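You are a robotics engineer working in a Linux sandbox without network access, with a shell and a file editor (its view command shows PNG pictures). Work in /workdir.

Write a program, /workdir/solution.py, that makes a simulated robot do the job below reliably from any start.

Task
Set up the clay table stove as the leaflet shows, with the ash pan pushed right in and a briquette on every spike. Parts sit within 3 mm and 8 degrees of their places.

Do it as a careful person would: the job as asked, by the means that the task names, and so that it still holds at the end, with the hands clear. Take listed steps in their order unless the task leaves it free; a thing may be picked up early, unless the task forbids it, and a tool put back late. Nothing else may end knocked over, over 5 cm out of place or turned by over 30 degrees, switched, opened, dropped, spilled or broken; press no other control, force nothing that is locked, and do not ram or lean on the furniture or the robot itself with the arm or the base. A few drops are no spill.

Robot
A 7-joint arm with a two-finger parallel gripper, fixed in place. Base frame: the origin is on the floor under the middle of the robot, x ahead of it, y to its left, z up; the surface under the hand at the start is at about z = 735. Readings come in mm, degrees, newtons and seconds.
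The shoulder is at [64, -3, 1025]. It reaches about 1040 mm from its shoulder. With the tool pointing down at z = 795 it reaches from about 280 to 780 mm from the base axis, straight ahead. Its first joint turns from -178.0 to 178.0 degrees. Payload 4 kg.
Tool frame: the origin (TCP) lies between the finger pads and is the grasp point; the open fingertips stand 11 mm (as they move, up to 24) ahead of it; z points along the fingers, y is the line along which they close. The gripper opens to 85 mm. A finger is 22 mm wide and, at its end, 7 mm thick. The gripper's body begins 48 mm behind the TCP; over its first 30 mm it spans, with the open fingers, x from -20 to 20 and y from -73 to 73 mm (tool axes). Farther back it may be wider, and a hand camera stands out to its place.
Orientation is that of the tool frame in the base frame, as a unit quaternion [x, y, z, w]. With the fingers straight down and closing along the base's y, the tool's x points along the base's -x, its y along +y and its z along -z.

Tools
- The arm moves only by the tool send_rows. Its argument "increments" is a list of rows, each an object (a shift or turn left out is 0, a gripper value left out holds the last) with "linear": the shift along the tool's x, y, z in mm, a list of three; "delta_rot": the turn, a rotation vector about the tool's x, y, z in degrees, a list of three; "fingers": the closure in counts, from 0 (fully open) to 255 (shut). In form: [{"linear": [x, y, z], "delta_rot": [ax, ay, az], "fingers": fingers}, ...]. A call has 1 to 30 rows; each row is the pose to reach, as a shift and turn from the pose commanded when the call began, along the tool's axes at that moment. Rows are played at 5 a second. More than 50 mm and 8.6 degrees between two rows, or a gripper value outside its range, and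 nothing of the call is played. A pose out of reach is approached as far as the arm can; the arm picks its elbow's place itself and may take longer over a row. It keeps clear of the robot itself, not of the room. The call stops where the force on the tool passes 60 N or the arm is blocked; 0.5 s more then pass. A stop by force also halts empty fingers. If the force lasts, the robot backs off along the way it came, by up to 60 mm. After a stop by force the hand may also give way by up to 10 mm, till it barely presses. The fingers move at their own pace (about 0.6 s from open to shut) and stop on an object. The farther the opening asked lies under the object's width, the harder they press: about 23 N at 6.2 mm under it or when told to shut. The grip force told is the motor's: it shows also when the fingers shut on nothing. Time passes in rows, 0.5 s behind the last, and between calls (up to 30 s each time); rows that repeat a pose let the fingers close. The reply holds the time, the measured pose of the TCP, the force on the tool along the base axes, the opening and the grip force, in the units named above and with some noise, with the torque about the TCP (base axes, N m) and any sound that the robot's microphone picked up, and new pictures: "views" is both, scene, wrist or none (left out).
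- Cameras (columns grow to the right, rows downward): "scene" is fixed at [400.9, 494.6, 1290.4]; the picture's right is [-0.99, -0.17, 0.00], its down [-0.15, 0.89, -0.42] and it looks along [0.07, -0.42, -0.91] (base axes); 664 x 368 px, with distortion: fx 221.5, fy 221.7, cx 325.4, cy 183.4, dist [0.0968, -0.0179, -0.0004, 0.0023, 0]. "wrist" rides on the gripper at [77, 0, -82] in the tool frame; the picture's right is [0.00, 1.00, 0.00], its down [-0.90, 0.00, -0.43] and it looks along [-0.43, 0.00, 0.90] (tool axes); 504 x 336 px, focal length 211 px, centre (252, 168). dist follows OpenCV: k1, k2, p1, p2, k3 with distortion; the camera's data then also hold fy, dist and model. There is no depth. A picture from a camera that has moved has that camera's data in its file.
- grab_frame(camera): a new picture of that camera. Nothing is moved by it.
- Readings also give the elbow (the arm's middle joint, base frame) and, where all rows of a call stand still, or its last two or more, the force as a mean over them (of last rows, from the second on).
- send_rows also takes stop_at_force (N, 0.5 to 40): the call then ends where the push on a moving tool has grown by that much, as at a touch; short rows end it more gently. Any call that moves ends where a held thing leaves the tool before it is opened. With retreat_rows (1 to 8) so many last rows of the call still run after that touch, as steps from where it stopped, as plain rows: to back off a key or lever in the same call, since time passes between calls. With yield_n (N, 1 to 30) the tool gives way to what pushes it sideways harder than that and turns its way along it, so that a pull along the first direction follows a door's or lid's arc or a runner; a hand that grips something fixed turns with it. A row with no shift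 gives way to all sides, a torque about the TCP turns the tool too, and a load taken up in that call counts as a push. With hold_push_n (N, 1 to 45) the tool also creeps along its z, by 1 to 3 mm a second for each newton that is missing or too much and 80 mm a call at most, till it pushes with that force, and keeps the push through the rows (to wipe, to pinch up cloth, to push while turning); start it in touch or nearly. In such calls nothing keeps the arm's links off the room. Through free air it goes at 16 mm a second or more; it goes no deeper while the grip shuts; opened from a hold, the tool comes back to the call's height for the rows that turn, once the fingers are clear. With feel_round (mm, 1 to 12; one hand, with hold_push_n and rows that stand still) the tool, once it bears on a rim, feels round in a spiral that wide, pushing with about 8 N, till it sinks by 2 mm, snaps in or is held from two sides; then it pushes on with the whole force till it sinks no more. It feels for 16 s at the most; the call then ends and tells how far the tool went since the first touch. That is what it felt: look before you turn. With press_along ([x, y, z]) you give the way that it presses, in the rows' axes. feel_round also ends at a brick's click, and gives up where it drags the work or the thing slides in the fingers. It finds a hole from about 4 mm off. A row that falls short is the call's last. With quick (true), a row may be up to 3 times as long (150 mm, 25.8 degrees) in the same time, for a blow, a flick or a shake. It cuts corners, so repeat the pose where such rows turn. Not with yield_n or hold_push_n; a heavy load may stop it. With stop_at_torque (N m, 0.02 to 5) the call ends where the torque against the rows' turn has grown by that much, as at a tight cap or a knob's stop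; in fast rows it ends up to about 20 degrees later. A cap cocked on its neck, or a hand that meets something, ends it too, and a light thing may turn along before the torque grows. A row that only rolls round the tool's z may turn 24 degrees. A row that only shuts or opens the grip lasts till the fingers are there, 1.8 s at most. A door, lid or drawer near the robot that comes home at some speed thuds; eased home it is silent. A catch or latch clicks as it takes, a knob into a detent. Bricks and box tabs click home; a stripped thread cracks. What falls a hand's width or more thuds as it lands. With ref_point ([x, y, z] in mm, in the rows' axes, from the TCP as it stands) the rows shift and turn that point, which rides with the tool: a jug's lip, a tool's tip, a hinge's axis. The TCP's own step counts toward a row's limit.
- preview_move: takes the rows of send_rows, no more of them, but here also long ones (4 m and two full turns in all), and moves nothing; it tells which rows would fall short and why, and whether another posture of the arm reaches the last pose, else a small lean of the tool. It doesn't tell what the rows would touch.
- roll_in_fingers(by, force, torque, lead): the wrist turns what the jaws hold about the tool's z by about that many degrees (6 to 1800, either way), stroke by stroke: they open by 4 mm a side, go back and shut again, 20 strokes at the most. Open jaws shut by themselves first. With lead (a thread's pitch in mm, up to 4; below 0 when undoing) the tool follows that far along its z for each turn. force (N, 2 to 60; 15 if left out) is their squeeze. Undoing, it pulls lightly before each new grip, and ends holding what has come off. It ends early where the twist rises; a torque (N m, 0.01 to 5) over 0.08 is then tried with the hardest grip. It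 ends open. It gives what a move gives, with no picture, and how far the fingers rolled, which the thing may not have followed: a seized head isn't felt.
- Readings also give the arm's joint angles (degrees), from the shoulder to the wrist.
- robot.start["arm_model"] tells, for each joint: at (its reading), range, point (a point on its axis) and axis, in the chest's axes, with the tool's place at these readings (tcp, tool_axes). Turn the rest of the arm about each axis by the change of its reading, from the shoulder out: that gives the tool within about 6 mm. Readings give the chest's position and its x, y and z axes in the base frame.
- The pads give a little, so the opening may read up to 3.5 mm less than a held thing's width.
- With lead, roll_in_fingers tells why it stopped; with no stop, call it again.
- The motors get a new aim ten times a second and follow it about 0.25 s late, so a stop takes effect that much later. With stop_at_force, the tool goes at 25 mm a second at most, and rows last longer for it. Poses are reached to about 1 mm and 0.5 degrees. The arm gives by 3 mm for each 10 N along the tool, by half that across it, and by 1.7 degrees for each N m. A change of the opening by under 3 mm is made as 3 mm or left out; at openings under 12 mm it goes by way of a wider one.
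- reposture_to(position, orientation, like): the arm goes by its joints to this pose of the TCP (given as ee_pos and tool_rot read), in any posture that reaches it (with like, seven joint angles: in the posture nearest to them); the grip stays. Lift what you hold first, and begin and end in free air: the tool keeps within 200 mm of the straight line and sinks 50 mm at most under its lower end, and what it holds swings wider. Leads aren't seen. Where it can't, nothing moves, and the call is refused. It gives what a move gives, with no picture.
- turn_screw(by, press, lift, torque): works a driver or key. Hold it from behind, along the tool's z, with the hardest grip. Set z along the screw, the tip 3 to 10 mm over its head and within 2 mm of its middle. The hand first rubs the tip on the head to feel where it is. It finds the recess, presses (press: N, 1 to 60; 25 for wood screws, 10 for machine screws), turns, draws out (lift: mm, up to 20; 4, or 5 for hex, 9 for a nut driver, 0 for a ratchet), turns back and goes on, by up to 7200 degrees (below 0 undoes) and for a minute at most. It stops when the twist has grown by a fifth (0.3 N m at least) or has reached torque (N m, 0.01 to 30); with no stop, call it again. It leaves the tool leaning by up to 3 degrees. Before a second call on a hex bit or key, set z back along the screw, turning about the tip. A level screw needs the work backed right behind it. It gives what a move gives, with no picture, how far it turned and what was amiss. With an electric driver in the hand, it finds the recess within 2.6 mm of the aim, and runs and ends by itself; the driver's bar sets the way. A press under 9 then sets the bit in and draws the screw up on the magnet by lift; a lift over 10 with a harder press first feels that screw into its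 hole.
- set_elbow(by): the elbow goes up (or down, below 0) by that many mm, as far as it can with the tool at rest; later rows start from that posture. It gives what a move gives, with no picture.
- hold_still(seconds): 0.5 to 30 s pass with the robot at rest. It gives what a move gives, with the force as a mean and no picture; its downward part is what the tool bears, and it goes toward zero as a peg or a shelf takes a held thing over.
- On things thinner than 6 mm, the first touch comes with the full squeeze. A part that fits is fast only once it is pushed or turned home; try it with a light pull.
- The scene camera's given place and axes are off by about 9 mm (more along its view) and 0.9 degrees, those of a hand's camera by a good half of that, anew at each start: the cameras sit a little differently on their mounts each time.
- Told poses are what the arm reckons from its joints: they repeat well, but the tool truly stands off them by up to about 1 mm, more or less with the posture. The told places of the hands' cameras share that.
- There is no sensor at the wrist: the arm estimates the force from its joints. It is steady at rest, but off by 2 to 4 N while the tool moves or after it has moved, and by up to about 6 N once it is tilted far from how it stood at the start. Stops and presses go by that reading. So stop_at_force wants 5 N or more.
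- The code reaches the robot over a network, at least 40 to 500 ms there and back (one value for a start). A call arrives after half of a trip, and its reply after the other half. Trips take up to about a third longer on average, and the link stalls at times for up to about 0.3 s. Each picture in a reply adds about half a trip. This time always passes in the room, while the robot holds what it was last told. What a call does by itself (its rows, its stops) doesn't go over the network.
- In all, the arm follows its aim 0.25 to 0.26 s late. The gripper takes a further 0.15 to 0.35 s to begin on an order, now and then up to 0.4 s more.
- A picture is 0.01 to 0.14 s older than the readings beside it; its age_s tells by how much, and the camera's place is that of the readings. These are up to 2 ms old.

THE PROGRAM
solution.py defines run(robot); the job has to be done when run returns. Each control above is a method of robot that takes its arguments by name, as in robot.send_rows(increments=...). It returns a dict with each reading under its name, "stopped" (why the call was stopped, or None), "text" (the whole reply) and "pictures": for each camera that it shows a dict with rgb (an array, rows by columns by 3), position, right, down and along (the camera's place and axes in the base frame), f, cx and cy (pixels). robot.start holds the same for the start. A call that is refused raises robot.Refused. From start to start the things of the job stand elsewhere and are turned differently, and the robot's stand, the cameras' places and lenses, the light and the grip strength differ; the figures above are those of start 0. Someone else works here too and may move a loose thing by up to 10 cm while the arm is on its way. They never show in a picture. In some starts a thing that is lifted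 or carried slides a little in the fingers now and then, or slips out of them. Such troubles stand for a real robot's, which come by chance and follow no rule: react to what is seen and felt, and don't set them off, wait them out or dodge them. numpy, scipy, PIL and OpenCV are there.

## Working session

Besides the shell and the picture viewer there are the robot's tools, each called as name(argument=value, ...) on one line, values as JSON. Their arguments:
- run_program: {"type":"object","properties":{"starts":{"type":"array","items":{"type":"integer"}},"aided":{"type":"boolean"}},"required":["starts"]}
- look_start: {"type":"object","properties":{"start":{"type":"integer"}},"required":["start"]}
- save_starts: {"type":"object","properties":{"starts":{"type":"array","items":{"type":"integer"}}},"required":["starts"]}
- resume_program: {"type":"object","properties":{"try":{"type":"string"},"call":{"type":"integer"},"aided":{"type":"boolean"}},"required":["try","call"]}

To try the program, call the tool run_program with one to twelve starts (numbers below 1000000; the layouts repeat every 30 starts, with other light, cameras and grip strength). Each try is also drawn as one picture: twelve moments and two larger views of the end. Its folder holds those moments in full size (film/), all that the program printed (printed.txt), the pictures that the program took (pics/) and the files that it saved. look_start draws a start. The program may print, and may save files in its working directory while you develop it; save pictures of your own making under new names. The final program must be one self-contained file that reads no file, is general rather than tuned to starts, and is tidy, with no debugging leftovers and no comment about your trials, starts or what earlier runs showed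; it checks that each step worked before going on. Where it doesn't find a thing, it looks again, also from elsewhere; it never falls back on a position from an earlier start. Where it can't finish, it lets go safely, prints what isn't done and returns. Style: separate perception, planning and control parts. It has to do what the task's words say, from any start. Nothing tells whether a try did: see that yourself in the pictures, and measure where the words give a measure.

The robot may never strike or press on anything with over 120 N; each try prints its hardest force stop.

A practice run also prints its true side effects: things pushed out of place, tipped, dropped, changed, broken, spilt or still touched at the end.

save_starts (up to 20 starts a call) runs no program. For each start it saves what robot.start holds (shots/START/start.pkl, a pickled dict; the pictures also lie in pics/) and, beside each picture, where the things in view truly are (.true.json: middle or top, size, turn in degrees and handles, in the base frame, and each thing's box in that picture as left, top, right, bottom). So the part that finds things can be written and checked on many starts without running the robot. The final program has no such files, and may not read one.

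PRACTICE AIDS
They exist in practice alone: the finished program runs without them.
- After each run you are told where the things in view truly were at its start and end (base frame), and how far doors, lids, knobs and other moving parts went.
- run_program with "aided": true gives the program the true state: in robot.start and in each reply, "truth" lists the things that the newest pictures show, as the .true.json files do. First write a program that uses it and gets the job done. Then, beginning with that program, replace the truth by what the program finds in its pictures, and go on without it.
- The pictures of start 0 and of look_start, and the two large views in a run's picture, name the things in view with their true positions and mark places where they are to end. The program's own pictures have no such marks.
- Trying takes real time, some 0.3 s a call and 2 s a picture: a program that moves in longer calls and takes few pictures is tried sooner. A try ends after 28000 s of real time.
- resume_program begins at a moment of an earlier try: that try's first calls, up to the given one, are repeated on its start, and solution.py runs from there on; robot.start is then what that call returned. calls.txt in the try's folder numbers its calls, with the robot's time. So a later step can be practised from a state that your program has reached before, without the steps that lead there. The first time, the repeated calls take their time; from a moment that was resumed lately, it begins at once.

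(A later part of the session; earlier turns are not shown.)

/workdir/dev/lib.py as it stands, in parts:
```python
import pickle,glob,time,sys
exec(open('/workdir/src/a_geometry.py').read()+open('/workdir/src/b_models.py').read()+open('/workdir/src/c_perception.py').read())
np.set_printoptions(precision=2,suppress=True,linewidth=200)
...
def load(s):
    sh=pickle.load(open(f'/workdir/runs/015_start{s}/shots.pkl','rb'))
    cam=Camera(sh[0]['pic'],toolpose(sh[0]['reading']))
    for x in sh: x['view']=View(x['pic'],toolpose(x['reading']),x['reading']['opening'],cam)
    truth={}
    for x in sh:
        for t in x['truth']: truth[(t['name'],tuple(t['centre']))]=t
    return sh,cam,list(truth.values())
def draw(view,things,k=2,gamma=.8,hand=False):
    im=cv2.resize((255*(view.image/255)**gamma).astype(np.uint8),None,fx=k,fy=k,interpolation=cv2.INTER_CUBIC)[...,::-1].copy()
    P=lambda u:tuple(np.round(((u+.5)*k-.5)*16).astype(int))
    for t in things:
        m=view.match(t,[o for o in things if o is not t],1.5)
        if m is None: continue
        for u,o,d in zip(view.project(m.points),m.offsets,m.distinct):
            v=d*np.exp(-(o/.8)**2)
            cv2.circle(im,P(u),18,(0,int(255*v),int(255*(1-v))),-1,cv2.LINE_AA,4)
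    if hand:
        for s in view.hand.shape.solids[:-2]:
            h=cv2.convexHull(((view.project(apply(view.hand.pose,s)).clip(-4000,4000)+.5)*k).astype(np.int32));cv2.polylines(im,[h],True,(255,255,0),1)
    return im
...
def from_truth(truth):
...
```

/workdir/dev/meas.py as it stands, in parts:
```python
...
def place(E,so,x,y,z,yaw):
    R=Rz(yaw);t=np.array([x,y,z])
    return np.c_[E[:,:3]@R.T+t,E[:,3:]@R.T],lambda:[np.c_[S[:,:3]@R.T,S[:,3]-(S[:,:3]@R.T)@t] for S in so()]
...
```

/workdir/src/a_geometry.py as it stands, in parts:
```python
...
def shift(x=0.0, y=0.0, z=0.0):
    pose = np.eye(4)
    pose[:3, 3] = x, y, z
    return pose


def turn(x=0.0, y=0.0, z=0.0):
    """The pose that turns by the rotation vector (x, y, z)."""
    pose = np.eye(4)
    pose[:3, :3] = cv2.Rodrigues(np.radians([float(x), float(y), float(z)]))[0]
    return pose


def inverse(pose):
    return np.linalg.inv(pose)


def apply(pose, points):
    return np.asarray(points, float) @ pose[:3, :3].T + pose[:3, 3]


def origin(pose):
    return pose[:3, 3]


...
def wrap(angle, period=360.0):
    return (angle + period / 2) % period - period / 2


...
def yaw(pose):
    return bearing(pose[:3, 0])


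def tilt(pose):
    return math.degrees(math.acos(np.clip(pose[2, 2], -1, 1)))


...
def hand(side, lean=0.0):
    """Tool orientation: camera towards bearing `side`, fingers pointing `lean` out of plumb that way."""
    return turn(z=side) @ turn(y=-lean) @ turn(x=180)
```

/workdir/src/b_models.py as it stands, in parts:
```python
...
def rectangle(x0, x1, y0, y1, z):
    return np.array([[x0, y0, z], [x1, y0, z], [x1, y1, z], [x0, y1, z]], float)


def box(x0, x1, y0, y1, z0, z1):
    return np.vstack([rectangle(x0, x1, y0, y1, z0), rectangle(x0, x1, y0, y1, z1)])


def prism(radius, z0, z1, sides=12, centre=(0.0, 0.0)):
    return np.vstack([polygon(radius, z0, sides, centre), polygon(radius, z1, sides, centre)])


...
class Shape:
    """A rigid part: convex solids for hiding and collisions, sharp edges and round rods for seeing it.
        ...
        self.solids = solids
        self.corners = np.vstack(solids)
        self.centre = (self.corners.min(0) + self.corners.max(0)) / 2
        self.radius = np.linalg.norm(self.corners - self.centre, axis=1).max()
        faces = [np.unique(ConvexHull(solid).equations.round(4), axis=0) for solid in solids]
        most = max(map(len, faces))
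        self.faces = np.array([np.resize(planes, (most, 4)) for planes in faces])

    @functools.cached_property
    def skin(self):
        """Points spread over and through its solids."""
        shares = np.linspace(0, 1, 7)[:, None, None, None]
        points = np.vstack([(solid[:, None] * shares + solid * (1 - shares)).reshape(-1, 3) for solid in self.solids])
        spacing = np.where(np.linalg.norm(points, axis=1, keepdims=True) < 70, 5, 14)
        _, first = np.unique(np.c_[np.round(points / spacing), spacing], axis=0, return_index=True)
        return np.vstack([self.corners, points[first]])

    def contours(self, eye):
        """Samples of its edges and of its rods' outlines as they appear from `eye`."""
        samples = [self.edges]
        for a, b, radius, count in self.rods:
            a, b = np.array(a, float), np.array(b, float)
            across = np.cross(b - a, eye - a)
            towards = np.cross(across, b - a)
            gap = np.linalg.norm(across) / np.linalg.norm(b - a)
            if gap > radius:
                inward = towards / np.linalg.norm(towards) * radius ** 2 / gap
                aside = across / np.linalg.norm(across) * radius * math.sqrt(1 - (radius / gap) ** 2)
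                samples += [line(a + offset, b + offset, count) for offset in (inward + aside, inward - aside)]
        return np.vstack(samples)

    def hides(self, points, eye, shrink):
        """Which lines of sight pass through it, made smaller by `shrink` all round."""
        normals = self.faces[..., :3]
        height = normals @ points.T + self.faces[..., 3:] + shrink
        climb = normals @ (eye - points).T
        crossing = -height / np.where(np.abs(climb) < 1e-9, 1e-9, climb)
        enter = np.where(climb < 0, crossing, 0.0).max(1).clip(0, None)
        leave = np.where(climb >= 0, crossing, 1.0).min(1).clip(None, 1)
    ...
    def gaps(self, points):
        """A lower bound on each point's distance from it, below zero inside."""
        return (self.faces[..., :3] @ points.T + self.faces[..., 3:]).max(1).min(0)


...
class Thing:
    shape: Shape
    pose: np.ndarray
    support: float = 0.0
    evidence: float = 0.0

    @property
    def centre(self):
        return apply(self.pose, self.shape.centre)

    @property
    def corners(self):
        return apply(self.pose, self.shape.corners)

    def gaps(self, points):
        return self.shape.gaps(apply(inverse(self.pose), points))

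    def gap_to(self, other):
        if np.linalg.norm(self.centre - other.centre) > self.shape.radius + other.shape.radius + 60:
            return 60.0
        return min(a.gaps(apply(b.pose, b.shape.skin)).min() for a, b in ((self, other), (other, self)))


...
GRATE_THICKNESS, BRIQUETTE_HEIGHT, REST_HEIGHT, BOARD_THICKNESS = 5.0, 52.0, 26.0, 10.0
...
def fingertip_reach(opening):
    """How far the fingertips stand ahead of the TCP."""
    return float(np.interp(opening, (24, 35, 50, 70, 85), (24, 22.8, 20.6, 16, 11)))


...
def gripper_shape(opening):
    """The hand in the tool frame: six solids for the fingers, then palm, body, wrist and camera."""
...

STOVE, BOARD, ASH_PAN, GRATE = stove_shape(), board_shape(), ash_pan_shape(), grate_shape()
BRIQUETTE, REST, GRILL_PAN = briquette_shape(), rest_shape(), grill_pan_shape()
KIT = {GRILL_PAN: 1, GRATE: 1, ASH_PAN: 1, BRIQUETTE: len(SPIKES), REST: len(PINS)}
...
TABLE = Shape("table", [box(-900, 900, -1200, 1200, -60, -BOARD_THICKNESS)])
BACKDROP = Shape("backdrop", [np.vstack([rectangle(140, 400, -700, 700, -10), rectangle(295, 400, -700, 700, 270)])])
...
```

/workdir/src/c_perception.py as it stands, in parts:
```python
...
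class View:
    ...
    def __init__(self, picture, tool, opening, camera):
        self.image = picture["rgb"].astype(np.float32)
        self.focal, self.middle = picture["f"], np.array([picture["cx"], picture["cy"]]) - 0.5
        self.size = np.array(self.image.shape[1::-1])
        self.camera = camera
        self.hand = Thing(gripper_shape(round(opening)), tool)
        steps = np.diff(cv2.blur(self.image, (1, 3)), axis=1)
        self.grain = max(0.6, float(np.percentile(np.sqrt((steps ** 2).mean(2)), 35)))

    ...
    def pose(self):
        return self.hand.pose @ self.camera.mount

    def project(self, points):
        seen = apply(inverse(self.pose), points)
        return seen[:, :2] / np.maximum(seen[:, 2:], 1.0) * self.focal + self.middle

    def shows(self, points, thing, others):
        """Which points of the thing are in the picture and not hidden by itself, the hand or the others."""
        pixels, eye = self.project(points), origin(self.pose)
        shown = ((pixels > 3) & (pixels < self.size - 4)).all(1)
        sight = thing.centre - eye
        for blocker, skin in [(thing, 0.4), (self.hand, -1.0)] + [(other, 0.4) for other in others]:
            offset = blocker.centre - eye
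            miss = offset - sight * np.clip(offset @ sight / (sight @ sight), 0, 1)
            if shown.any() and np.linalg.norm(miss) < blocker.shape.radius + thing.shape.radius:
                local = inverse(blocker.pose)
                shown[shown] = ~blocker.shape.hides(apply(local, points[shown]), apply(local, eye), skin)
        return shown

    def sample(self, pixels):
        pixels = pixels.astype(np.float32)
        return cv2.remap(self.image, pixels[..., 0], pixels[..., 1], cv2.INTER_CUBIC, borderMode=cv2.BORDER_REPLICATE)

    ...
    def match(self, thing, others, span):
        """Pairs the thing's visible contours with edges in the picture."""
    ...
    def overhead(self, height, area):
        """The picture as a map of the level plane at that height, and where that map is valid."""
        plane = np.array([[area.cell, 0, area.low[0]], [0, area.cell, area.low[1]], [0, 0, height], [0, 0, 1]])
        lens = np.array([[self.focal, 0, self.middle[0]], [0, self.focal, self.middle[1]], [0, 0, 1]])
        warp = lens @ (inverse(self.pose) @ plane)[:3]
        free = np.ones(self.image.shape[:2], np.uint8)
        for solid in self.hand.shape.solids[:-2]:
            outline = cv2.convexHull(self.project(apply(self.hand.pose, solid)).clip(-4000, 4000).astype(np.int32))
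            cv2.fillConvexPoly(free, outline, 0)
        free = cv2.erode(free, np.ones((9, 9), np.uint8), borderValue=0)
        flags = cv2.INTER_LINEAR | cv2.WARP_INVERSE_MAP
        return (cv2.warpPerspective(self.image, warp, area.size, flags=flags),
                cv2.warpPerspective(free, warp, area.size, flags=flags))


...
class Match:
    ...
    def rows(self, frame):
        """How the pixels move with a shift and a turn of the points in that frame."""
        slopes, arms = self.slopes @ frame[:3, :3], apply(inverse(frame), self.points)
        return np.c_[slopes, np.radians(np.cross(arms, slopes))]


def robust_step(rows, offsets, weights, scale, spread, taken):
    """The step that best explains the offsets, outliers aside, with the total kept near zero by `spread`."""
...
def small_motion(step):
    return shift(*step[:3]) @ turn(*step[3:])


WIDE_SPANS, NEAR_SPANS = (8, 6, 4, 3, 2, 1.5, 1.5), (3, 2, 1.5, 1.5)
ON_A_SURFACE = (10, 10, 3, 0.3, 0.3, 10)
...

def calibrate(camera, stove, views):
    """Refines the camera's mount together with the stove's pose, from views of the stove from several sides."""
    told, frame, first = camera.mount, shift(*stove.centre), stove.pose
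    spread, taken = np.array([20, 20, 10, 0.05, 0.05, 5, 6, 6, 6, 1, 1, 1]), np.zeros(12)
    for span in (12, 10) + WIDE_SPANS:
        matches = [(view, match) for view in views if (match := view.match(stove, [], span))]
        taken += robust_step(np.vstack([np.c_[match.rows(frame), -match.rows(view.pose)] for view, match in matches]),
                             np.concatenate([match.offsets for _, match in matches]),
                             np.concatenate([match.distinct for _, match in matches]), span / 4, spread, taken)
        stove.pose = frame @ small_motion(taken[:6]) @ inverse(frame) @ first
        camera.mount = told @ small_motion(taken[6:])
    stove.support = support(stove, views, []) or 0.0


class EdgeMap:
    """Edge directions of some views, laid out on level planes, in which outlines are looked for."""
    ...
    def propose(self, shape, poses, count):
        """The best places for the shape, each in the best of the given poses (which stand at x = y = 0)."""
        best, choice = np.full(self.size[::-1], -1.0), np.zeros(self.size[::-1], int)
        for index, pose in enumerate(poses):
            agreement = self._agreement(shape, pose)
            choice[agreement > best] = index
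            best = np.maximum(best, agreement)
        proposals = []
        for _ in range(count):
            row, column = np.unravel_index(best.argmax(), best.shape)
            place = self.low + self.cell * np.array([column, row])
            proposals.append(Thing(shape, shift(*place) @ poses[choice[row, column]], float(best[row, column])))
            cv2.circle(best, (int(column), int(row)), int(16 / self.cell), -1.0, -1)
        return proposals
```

```bash
cd /workdir; python - <<'E'
s=open('src/b_models.py').read()
a=s.index('@functools.cache\ndef gripper_shape'); b=s.index('STOVE, BOARD, ASH_PAN')
s=s[:a]+'''@functools.cache
def fingers_shape(opening):
    """Fingers and palm in the tool frame: what the hand camera sees of the hand."""
    inner, tip = opening / 2, fingertip_reach(opening)
    pad = box(-11, 11, inner, inner + 7.5, tip - 37.5, tip)
    back = np.vstack([rectangle(-8, 8, inner + 7, inner + 10, tip - 4),
                      box(-8, 8, inner + 7, inner + 14, tip - 40, tip - 10)])
    link = np.vstack([rectangle(-14, 14, inner + 3, inner + 16, tip - 37),
                      rectangle(-14, 14, inner + 2, inner + 32, tip - 48),
                      rectangle(-20, 20, 0.4 * inner, inner + 32, tip - 60),
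                      box(-20, 20, 5, max(inner + 31, 62), -87, -63)])
    sides = [part * [1, side, 1] for part in (pad, back, link) for side in (1, -1)]
    return Shape("fingers", sides + [box(-20, 20, -30, 30, -65, -48)])


@functools.cache
def hand_shape(opening):
    """The whole hand in the tool frame: fingers, body, wrist and camera."""
    body = [prism(38, -125, -65, 8), prism(47, -260, -125, 8), box(38, 110, -27, 27, -125, -72)]
    return Shape("hand", fingers_shape(opening).solids + body)


'''+s[b:]
open('src/b_models.py','w').write(s)

s=open('src/c_perception.py').read()
s=s.replace("gripper_shape(round(opening))","fingers_shape(round(opening))").replace("self.hand.shape.solids[:-2]","self.hand.shape.solids")
s=s.replace("for blocker, skin in","for blocker, shrink in").replace("apply(local, eye), skin)","apply(local, eye), shrink)")
a=s.index('WIDE_SPANS, NEAR_SPANS'); b=s.index('def calibrate')
s=s[:a]+'''WIDE_SPANS, NEAR_SPANS = (8, 6, 4, 3, 2, 1.5, 1.5), (4, 3, 2, 1.5, 1.5)
ON_A_SURFACE = (10, 10, 0.2, 0.05, 0.05, 10)
ANY_WAY = (10, 10, 10, 10, 10, 10)
CONFIRMED = 0.58


def fit(thing, views, others, spread, spans=NEAR_SPANS, frame=None):
    """The thing moved so that its contours meet the pictures' edges.

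    `spread` tells how far it may shift and turn along the axes of `frame` (the base's, at its middle).
    """
    frame = shift(*thing.centre) if frame is None else frame
    fitted, taken = Thing(thing.shape, thing.pose), np.zeros(6)
    for span in spans:
        matches = [match for view in views if (match := view.match(fitted, others, span))]
        if not matches:
            break
        taken += robust_step(np.vstack([match.rows(frame) for match in matches]),
                             np.concatenate([match.offsets for match in matches]),
                             np.concatenate([match.distinct for match in matches]), span / 4, spread, taken)
        fitted.pose = frame @ small_motion(taken) @ inverse(frame) @ thing.pose
    return rated(fitted, views, others)


def rated(thing, views, others):
    """Notes how many of the thing's contour points are in view, and the share that the pictures confirm."""
    matches = [match for view in views if (match := view.match(thing, others, 1.5))]
    votes = [match.distinct * np.exp(-(match.offsets / 0.8) ** 2) for match in matches]
    thing.shown = sum(map(len, votes))
    thing.support = float(np.concatenate(votes).mean()) if thing.shown >= 20 else 0.0
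    return thing


def evidence(thing):
    return (thing.support - 0.4) * math.sqrt(thing.shown)


def likelier(expected, unexpected):
    """The expected fit, unless the other one is clearly better."""
    return unexpected if unexpected.support > expected.support + 0.07 else expected


'''+s[b:]
s=s.replace("    stove.support = support(stove, views, []) or 0.0\n","    rated(stove, views, [])\n")
s=s.replace("poses[choice[row, column]], float(best[row, column])))","poses[choice[row, column]]))")
s+='''

UPRIGHT, ON_ITS_SIDE, UPSIDE_DOWN = turn(), turn(x=90), turn(x=180)

# For each part: the ways it can lie, each with the turns about the vertical that are worth trying.
ATTITUDES = {
    GRILL_PAN: [(UPRIGHT, range(0, 180, 8))],
    GRATE: [(UPRIGHT, range(0, 60, 4))],
    ASH_PAN: [(UPRIGHT, range(0, 360, 4))],
    BRIQUETTE: [(UPRIGHT, range(0, 60, 12)), (ON_ITS_SIDE, range(0, 180, 10))],
    REST: [(UPRIGHT, [0]), (ON_ITS_SIDE, range(0, 180, 15))],
}


def resting(shape, orientation, level):
    """The pose with that orientation in which the shape lies on the level, centred over x = y = 0."""
    middle, lowest = apply(orientation, shape.centre), apply(orientation, shape.corners)[:, 2].min()
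    return shift(-middle[0], -middle[1], level - lowest) @ orientation


def end_for_end(thing):
    return Thing(thing.shape, thing.pose @ shift(*thing.shape.centre) @ UPSIDE_DOWN @ shift(*-thing.shape.centre))


def find_stove(views, table_height):
    """The stove's rough pose from views of the whole table."""
    edge_map = EdgeMap(views, (250, -500), (1000, 900), cell=3.0)
    poses = [shift(z=table_height + BOARD_THICKNESS) @ turn(z=angle) for angle in range(0, 360, 6)]
    fits = [fit(stove, views, [], (10, 10, 10, 0.05, 0.05, 10), WIDE_SPANS) for stove in edge_map.propose(STOVE, poses, 3)]
    return max(fits, key=evidence)


def find_in_hand(shape, grasp, view, others):
    """A held thing as the view shows it. `grasp` is its pose in the tool frame as last known."""
    tool = view.hand.pose
    pads = tool @ shift(z=12)
    firm, loose = ((1, 0.5, 0.4, 0.3, 0.6, 0.5), (10, 0.5, 10, 0.3, 10, 1))
    if shape is GRILL_PAN:
        firm, loose = ((1, 0.7, 0.7, 4, 2, 0.3), (10, 1, 10, 4, 10, 1))
    found = fit(Thing(shape, tool @ grasp), [view], others, firm, WIDE_SPANS[1:], pads)
    if found.support > 0.82:
        return found
    slides = [pads @ shift(x=x, z=z) @ turn(y=pitch) @ inverse(pads)
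              for x in (-12, -6, 0, 6, 12) for z in (-5, 0, 6, 12) for pitch in (-14, 0, 14)]
    fits = [fit(Thing(shape, slide @ tool @ grasp), [view], others, loose, WIDE_SPANS[1:], pads) for slide in slides]
    return likelier(found, max(fits, key=evidence))


class Scene:
    """What is known of the bench: the stove on its board, the parts in place, and the loose ones."""

    def __init__(self, stove):
        self.stove = stove
        self.board = Thing(BOARD, stove.pose @ shift(-32, 0, -BOARD_THICKNESS))
        self.bounds = [self.board, Thing(TABLE, stove.pose), Thing(BACKDROP, stove.pose)]
        self.level = stove.pose[2, 3]
        self.placed, self.loose = [], []

    def things(self, without=None):
        return [thing for thing in [self.stove, *self.placed, *self.loose] if thing is not without]

    def obstacles(self, without=None):
        return self.things(without) + self.bounds

    @property
    def top(self):
        return max(thing.corners[:, 2].max() for thing in self.things())

    def on_board(self, points):
        return self.board.gaps(np.c_[points[:, :2], np.full(len(points), self.level - 5)]) < 0

    def missing(self, shape):
        return KIT[shape] - sum(thing.shape is shape for thing in self.things())

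    def refit(self, thing, views, others, spans=NEAR_SPANS):
        """Fits a loose thing as lying where it was thought to, or else as lying any way."""
        return likelier(fit(thing, views, others, ON_A_SURFACE, spans), fit(thing, views, others, ANY_WAY, spans))

    def _sightings(self, shape, edge_map):
        """Fits of the shape to whatever looks like it on the board or on the table."""
        others, views = self.things(), edge_map.views
        for (attitude, angles), drop in itertools.product(ATTITUDES[shape], (0, BOARD_THICKNESS)):
            poses = [resting(shape, turn(z=angle) @ attitude, self.level - drop) for angle in angles]
            for proposal in edge_map.propose(shape, poses, 2 * self.missing(shape) + 4):
                over = self.on_board(proposal.corners)
                if over.any() and not over.all():
                    yield self.refit(proposal, views, others)
                elif over.all() == (drop == 0):
                    yield fit(proposal, views, others, ON_A_SURFACE)

    def _is_free(self, thing):
        return (all(thing.gap_to(other) > -4 for other in self.things())
                and all(thing.gap_to(bound) > -6 for bound in self.bounds))

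    def find_loose(self, views, hints=()):
        """Looks for all parts that are not in place. `hints` are things worth checking where they are said to be."""
        self.loose = []
        edge_map = EdgeMap(views, (250, -500), (1000, 900))
        for shape in KIT:
            if self.missing(shape):
                fits = list(self._sightings(shape, edge_map))
                fits += [self.refit(hint, views, self.things(), WIDE_SPANS) for hint in hints if hint.shape is shape]
                for thing in sorted(fits, key=lambda found: -found.support):
                    if self.missing(shape) and thing.support > CONFIRMED and self._is_free(thing):
                        self.loose.append(thing)

    def drift(self, view, held):
        """How far the stove appears shifted in this view, which tells the arm's error in this posture."""
        seen = fit(self.stove, [view], [held, *self.placed], (0.7, 0.7, 0.15, 0.01, 0.01, 0.05), NEAR_SPANS[1:])
        return shift(*(origin(seen.pose) - origin(self.stove.pose))) if seen.support > CONFIRMED else shift()
'''
open('src/c_perception.py','w').write(s)
s=open('src/b_models.py').read()
s=s.replace("    evidence: float = 0.0\n","    shown: int = 0\n")
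open('src/b_models.py','w').write(s)
E
sed -i 's/view.hand.shape.solids\[:-2\]/view.hand.shape.solids/' dev/lib.py
cat >> dev/lib.py <<'E'
def support(t,v,o): return rated(t,v,o).support
E
cd dev; cat > p7.py <<'E'
from lib import *
for s in (2,35,67,16,59,80,3):
    sh,cam,truth=load(s); t0=time.time()
    sv=[x['view'] for x in sh if x['tag']=='survey']; cv=[x['view'] for x in sh if x['tag']=='calib']
    st=find_stove(sv,735); calibrate(cam,st,sv+cv); sc=Scene(st); sc.find_loose(sv+cv)
    T=from_truth(truth); print(s,round(time.time()-t0,1),len(sc.loose))
    for t in sc.loose:
        g=min([x for x in T if x.shape is t.shape],key=lambda x:np.linalg.norm(x.centre-t.centre))
        print('   ',t.shape.name,round(t.support,2),t.shown,(t.centre-g.centre).round(1),round(tilt(t.pose),1),g.t['tilt'],round(wrap(yaw(t.pose)-yaw(g.pose),t.shape.period or 1e-9),1))
E
python p7.py
```

```text
2 12.0 12
    grill pan 0.63 607 [ 1.  -0.   0.4] 0.1 0 -1.0
    grate 0.74 977 [ 0.9 -0.5  0.6] 0.0 0 0.0
    ash pan 0.59 390 [-26.6  -0.4  -1.1] 7.6 4 -179.5
    briquette 0.79 226 [ 0.6 -0.5  0.8] 90.0 90 20.2
    briquette 0.76 192 [ 0.8 -0.7  0.4] 1.4 0 -2.1
    briquette 0.73 188 [ 0.4 -0.7  0.6] 0.0 0 1.0
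    briquette 0.72 219 [ 0.8 -0.7  0.5] 0.0 0 -0.8
    briquette 0.68 204 [ 0.6 -0.5  0.5] 0.0 0 -0.0
    briquette 0.67 190 [ 0.6 -0.4  0.6] 0.0 0 -1.2
    pan rest 0.76 226 [ 1.  -0.4  0.5] 0.0 0 -0.0
    pan rest 0.73 245 [ 0.9 -0.5  0.4] 0.0 0 -0.0
    pan rest 0.69 206 [ 0.8 -0.5  0.6] 0.0 0 0.0
35 10.6 12
    grill pan 0.72 656 [-0.2 -0.3 -1.1] 0.0 0 0.0
    grate 0.74 924 [-0.5 -0.3 -0.8] 0.0 0 0.0
    ash pan 0.72 565 [-0.1 -0.2 -0.5] 0.0 0 -0.2
    briquette 0.79 122 [-0.8 -0.1 -1. ] 0.0 0 0.3
    briquette 0.76 210 [-0.2 -0.2 -1.1] 0.0 0 0.9
    briquette 0.75 135 [-0.8  0.1 -1.1] 0.0 0 1.0
    briquette 0.75 70 [-0.6  0.  -0.9] 0.0 0 -1.1
    briquette 0.72 140 [-0.8  0.2 -1.1] 0.0 0 1.9
    briquette 0.72 67 [111.1 881.2  -9.6] 90.0 0 -13.1
    pan rest 0.77 179 [ 0.  -0.7 -0.9] 0.0 0 0.0
    pan rest 0.75 187 [-0.2 -0.6 -0.9] 0.0 0 -0.0
    pan rest 0.71 215 [-0.1 -0.5 -1. ] 0.0 0 -0.0
67 12.0 12
    grill pan 0.73 428 [-0.1 -0.  -0.8] 0.1 0 2.4
    grate 0.76 909 [ 0.4  0.1 -0.9] 0.0 0 -0.0
    ash pan 0.7 582 [ 0.4 -1.1 -0.3] 0.0 0 0.1
    briquette 0.78 132 [ 0.1 -0.5 -0.8] 0.9 0 0.3
    briquette 0.77 93 [ 0.  -0.  -0.6] 0.0 0 0.9
    briquette 0.76 154 [ 0.3  0.1 -0.8] 0.0 0 -0.3
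    briquette 0.75 111 [ 0.4  0.  -0.7] 0.0 0 -0.9
    briquette 0.74 172 [ 0.4 -0.2 -0.6] 0.0 0 -1.6
    briquette 0.73 132 [ 0.6 -0.5 -0.7] 0.0 0 -0.1
    pan rest 0.76 239 [ 0.2 -0.4 -0.6] 0.0 0 -0.0
    pan rest 0.76 198 [-0.  -0.2 -0.5] 0.0 0 -0.0
    pan rest 0.75 251 [ 0.2 -0.4 -0.6] 0.0 0 -0.0
16 10.8 12
    grill pan 0.81 599 [-0.1 -0.4  0.1] 0.0 0 0.0
    grate 0.76 893 [-0.6 -0.4  0.8] 0.0 0 -0.0
    ash pan 0.72 586 [-0.4 -1.   0.8] 0.0 0 0.1
    briquette 0.86 204 [-0.3  0.   0.3] 0.0 0 0.3
    briquette 0.84 234 [-0.2 -0.   0.4] 0.0 0 -0.5
    briquette 0.82 172 [-0.4 -0.3  0.5] 0.0 0 0.5
    briquette 0.81 203 [-0.3 -0.1  0.3] 0.0 0 -0.4
    briquette 0.81 203 [-0.3  0.1  0.3] 0.0 0 -0.8
    briquette 0.8 211 [-0.2 -0.1  0.3] 0.0 0 0.2
    pan rest 0.78 168 [-0.3 -0.4  0.4] 0.0 0 0.0
    pan rest 0.78 123 [-0.2 -0.2  0.5] 0.0 0 -0.0
    pan rest 0.78 265 [-0.2 -0.2  0.4] 1.1 0 -0.0
59 11.3 12
    grill pan 0.78 670 [-0.3 -0.1 -0.2] 0.1 0 -0.0
    grate 0.81 881 [-0.3  0.3  0.4] 0.0 0 -0.1
    ash pan 0.75 569 [-0.2 -0.4  0.6] 0.0 0 -0.1
    briquette 0.88 113 [-0.8  0.9  0.1] 0.0 0 -0.5
    briquette 0.87 116 [-1.2  0.9  0.1] 0.0 0 -0.4
    briquette 0.86 128 [-1.   0.8  0. ] 0.0 0 -0.2
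    briquette 0.83 156 [-0.6  0.5  0.1] 0.0 0 -0.3
    briquette 0.83 135 [-0.8  0.8  0. ] 0.0 0 0.4
    briquette 0.78 175 [-0.1  0.5  0.3] 0.0 0 1.4
    pan rest 0.78 184 [-0.2 -0.4  0.3] 0.0 0 0.0
    pan rest 0.77 312 [-0.3 -0.2  0.2] 0.0 0 0.0
    pan rest 0.75 357 [-0.1 -0.3  0.2] 0.0 0 0.0
80 11.1 12
    grill pan 0.8 614 [-0.3  0.5  0.7] 0.1 0 -0.0
    grate 0.75 920 [0.  0.3 0.9] 0.0 0 0.0
    ash pan 0.75 596 [ 0.2 -0.5  1.2] 0.0 0 0.1
    briquette 0.84 210 [0.3 0.3 0.7] 0.0 0 -1.5
    briquette 0.8 238 [0.2 0.2 0.8] 0.0 0 0.6
    briquette 0.8 151 [-0.1  0.3  0.8] 0.0 0 -0.2
    briquette 0.8 247 [0.1 0.4 0.7] 0.0 0 0.2
    briquette 0.78 202 [0.2 0.4 0.7] 0.0 0 -0.7
    briquette 0.78 239 [0.2 0.2 0.7] 0.0 0 0.7
    pan rest 0.78 201 [-0.3  0.1  0.8] 0.0 0 0.0
    pan rest 0.76 174 [-0.4  0.2  0.9] 0.0 0 -0.0
    pan rest 0.74 276 [-0.2  0.2  0.9] 0.0 0 -0.0
3 12.3 12
    grill pan 0.77 494 [ 0.4 -1.2 -1.3] 0.0 0 0.1
    grate 0.8 1008 [-1.  -0.9 -0.6] 0.0 0 -0.1
    ash pan 0.73 600 [-0.7 -1.2 -0.5] 0.0 0 -0.3
    briquette 0.91 198 [-1.  -0.4 -1.1] 0.0 0 -0.3
    briquette 0.85 239 [-1.2 -0.7 -0.9] 0.0 0 -0.3
    briquette 0.82 108 [-1.4 -1.1 -0.9] 0.0 0 -0.8
    briquette 0.81 111 [-1.  -0.5 -1. ] 0.0 0 -1.8
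    briquette 0.81 148 [-1.5 -1.  -0.8] 0.0 0 0.2
    briquette 0.74 162 [-1.3 -0.7 -0.8] 0.0 0 -0.5
    pan rest 0.77 247 [-0.1 -0.9 -0.7] 0.0 0 -0.0
    pan rest 0.77 61 [340.7 353.2  -2.2] 90.0 0 -0.0
    pan rest 0.76 324 [-0.2 -0.7 -0.9] 0.0 0 0.0
```

```bash
cd /workdir/dev; cat > p8.py <<'E'
from lib import *
def body(thing,views,others):
    pts=apply(thing.pose,thing.shape.centre+0.6*(thing.shape.corners-thing.shape.centre))
    out=[]
    for v in views:
        sh=v.shows(pts,Thing(thing.shape,thing.pose@shift(z=-.001)),others) if 0 else None
        px=v.project(pts);ok=((px>3)&(px<v.size-4)).all(1)
        for b in [v.hand]+others:
            l=inverse(b.pose);ok&=~b.shape.hides(apply(l,pts),apply(l,origin(v.pose)),0)
        if ok.any(): out.append(v.sample(px[ok][None])[0])
    c=np.vstack(out);return np.percentile(c.max(1),80),np.percentile((c.max(1)-c.min(1))/(c.max(1)+15),70)
for s in (2,35,67,16,59,80,3):
    sh,cam,truth=load(s)
    sv=[x['view'] for x in sh if x['tag']=='survey']; cv=[x['view'] for x in sh if x['tag']=='calib']
    st=find_stove(sv,735); calibrate(cam,st,sv+cv); sc=Scene(st); T=from_truth(truth)
    sc.loose=[t for t in T if t.shape in(GRATE,GRILL_PAN,ASH_PAN)]
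    em=EdgeMap(sv+cv,(250,-500),(1000,900));print(s)
    for S in (BRIQUETTE,REST):
        o=[]
        for t in sorted(sc._sightings(S,em),key=lambda t:-t.support):
            if t.support<.55 or not sc._is_free(t): continue
            d=min(np.linalg.norm(x.centre-t.centre) for x in T if x.shape is S);b=body(t,sv+cv,sc.things())
            o.append(f"{'T' if d<2.5 else 'n' if d<25 else 'F'+str(t.centre[:2].round())}{'L' if tilt(t.pose)>40 else ''} {t.support:.2f}/{t.shown} v{b[0]:.0f} s{b[1]:.2f}")
        print('  ',S.name,' | '.join(o))
        if S is BRIQUETTE: sc.loose+=[t for t in T if t.shape is S]
E
python p8.py
```

```text
2
   briquette TL 0.80/227 v64 s0.05 | T 0.76/192 v45 s0.05 | T 0.75/196 v43 s0.05 | T 0.73/188 v61 s0.05 | T 0.72/219 v42 s0.05 | T 0.68/204 v54 s0.04 | T 0.67/190 v58 s0.05
   pan rest T 0.76/226 v186 s0.11 | T 0.73/245 v200 s0.09 | T 0.69/206 v218 s0.10 | F[836. 826.]L 0.67/62 v37 s0.30
35
   briquette T 0.79/122 v60 s0.09 | T 0.76/210 v61 s0.09 | T 0.75/135 v64 s0.09 | T 0.75/70 v65 s0.10 | T 0.72/140 v67 s0.09 | F[565. 755.]L 0.72/67 v153 s0.51 | T 0.69/175 v60 s0.09
   pan rest T 0.77/179 v195 s0.16 | T 0.75/187 v225 s0.16 | T 0.71/215 v252 s0.14
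67
   briquette T 0.78/132 v63 s0.07 | T 0.77/130 v63 s0.07 | T 0.77/93 v49 s0.11 | T 0.76/154 v56 s0.07 | T 0.75/111 v60 s0.05 | T 0.74/172 v46 s0.10 | T 0.73/132 v70 s0.11 | F[335. 381.]L 0.59/121 v202 s0.47
   pan rest T 0.76/239 v245 s0.07 | T 0.76/198 v199 s0.08 | T 0.75/251 v226 s0.07
16
   briquette T 0.86/204 v82 s0.06 | T 0.84/234 v84 s0.06 | T 0.82/172 v76 s0.07 | T 0.81/203 v79 s0.06 | T 0.81/203 v79 s0.06 | T 0.80/211 v84 s0.07
   pan rest T 0.78/168 v215 s0.07 | T 0.78/123 v224 s0.07 | T 0.78/265 v240 s0.05 | T 0.77/265 v240 s0.05
59
   briquette T 0.88/113 v65 s0.03 | T 0.87/116 v38 s0.04 | T 0.86/128 v61 s0.04 | T 0.83/156 v72 s0.03 | T 0.83/135 v66 s0.04 | T 0.78/175 v54 s0.07 | F[824. 720.] 0.59/70 v59 s0.26 | F[841. 729.] 0.59/70 v55 s0.27 | F[830. 725.]L 0.56/66 v49 s0.24
   pan rest T 0.78/184 v223 s0.09 | T 0.77/312 v232 s0.08 | T 0.75/357 v234 s0.08 | F[ 845. -335.]L 0.63/75 v156 s0.37 | F[543. -56.]L 0.56/260 v157 s0.07 | F[848. 705.] 0.55/57 v31 s0.28
80
   briquette T 0.84/210 v76 s0.03 | T 0.80/238 v81 s0.05 | T 0.80/151 v75 s0.04 | T 0.80/247 v64 s0.07 | T 0.78/202 v77 s0.02 | T 0.78/239 v78 s0.03
   pan rest T 0.78/201 v252 s0.06 | T 0.76/174 v244 s0.07 | T 0.74/276 v245 s0.05 | F[506. 651.]L 0.72/25 v178 s0.35
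3
   briquette T 0.91/198 v50 s0.03 | T 0.85/239 v63 s0.04 | T 0.82/108 v38 s0.03 | T 0.81/111 v53 s0.03 | T 0.81/148 v54 s0.05 | T 0.74/162 v55 s0.05 | F[ 303. -355.]L 0.58/66 v135 s0.46
   pan rest T 0.77/247 v174 s0.12 | F[826. 783.]L 0.77/61 v36 s0.32 | T 0.76/324 v233 s0.09 | T 0.72/190 v238 s0.10 | F[786. 793.]L 0.66/61 v97 s0.04 | F[852. 764.]L 0.66/64 v31 s0.29 | F[799. 807.]L 0.65/61 v97 s0.03 | F[ 379. -331.] 0.58/56 v132 s0.48
```

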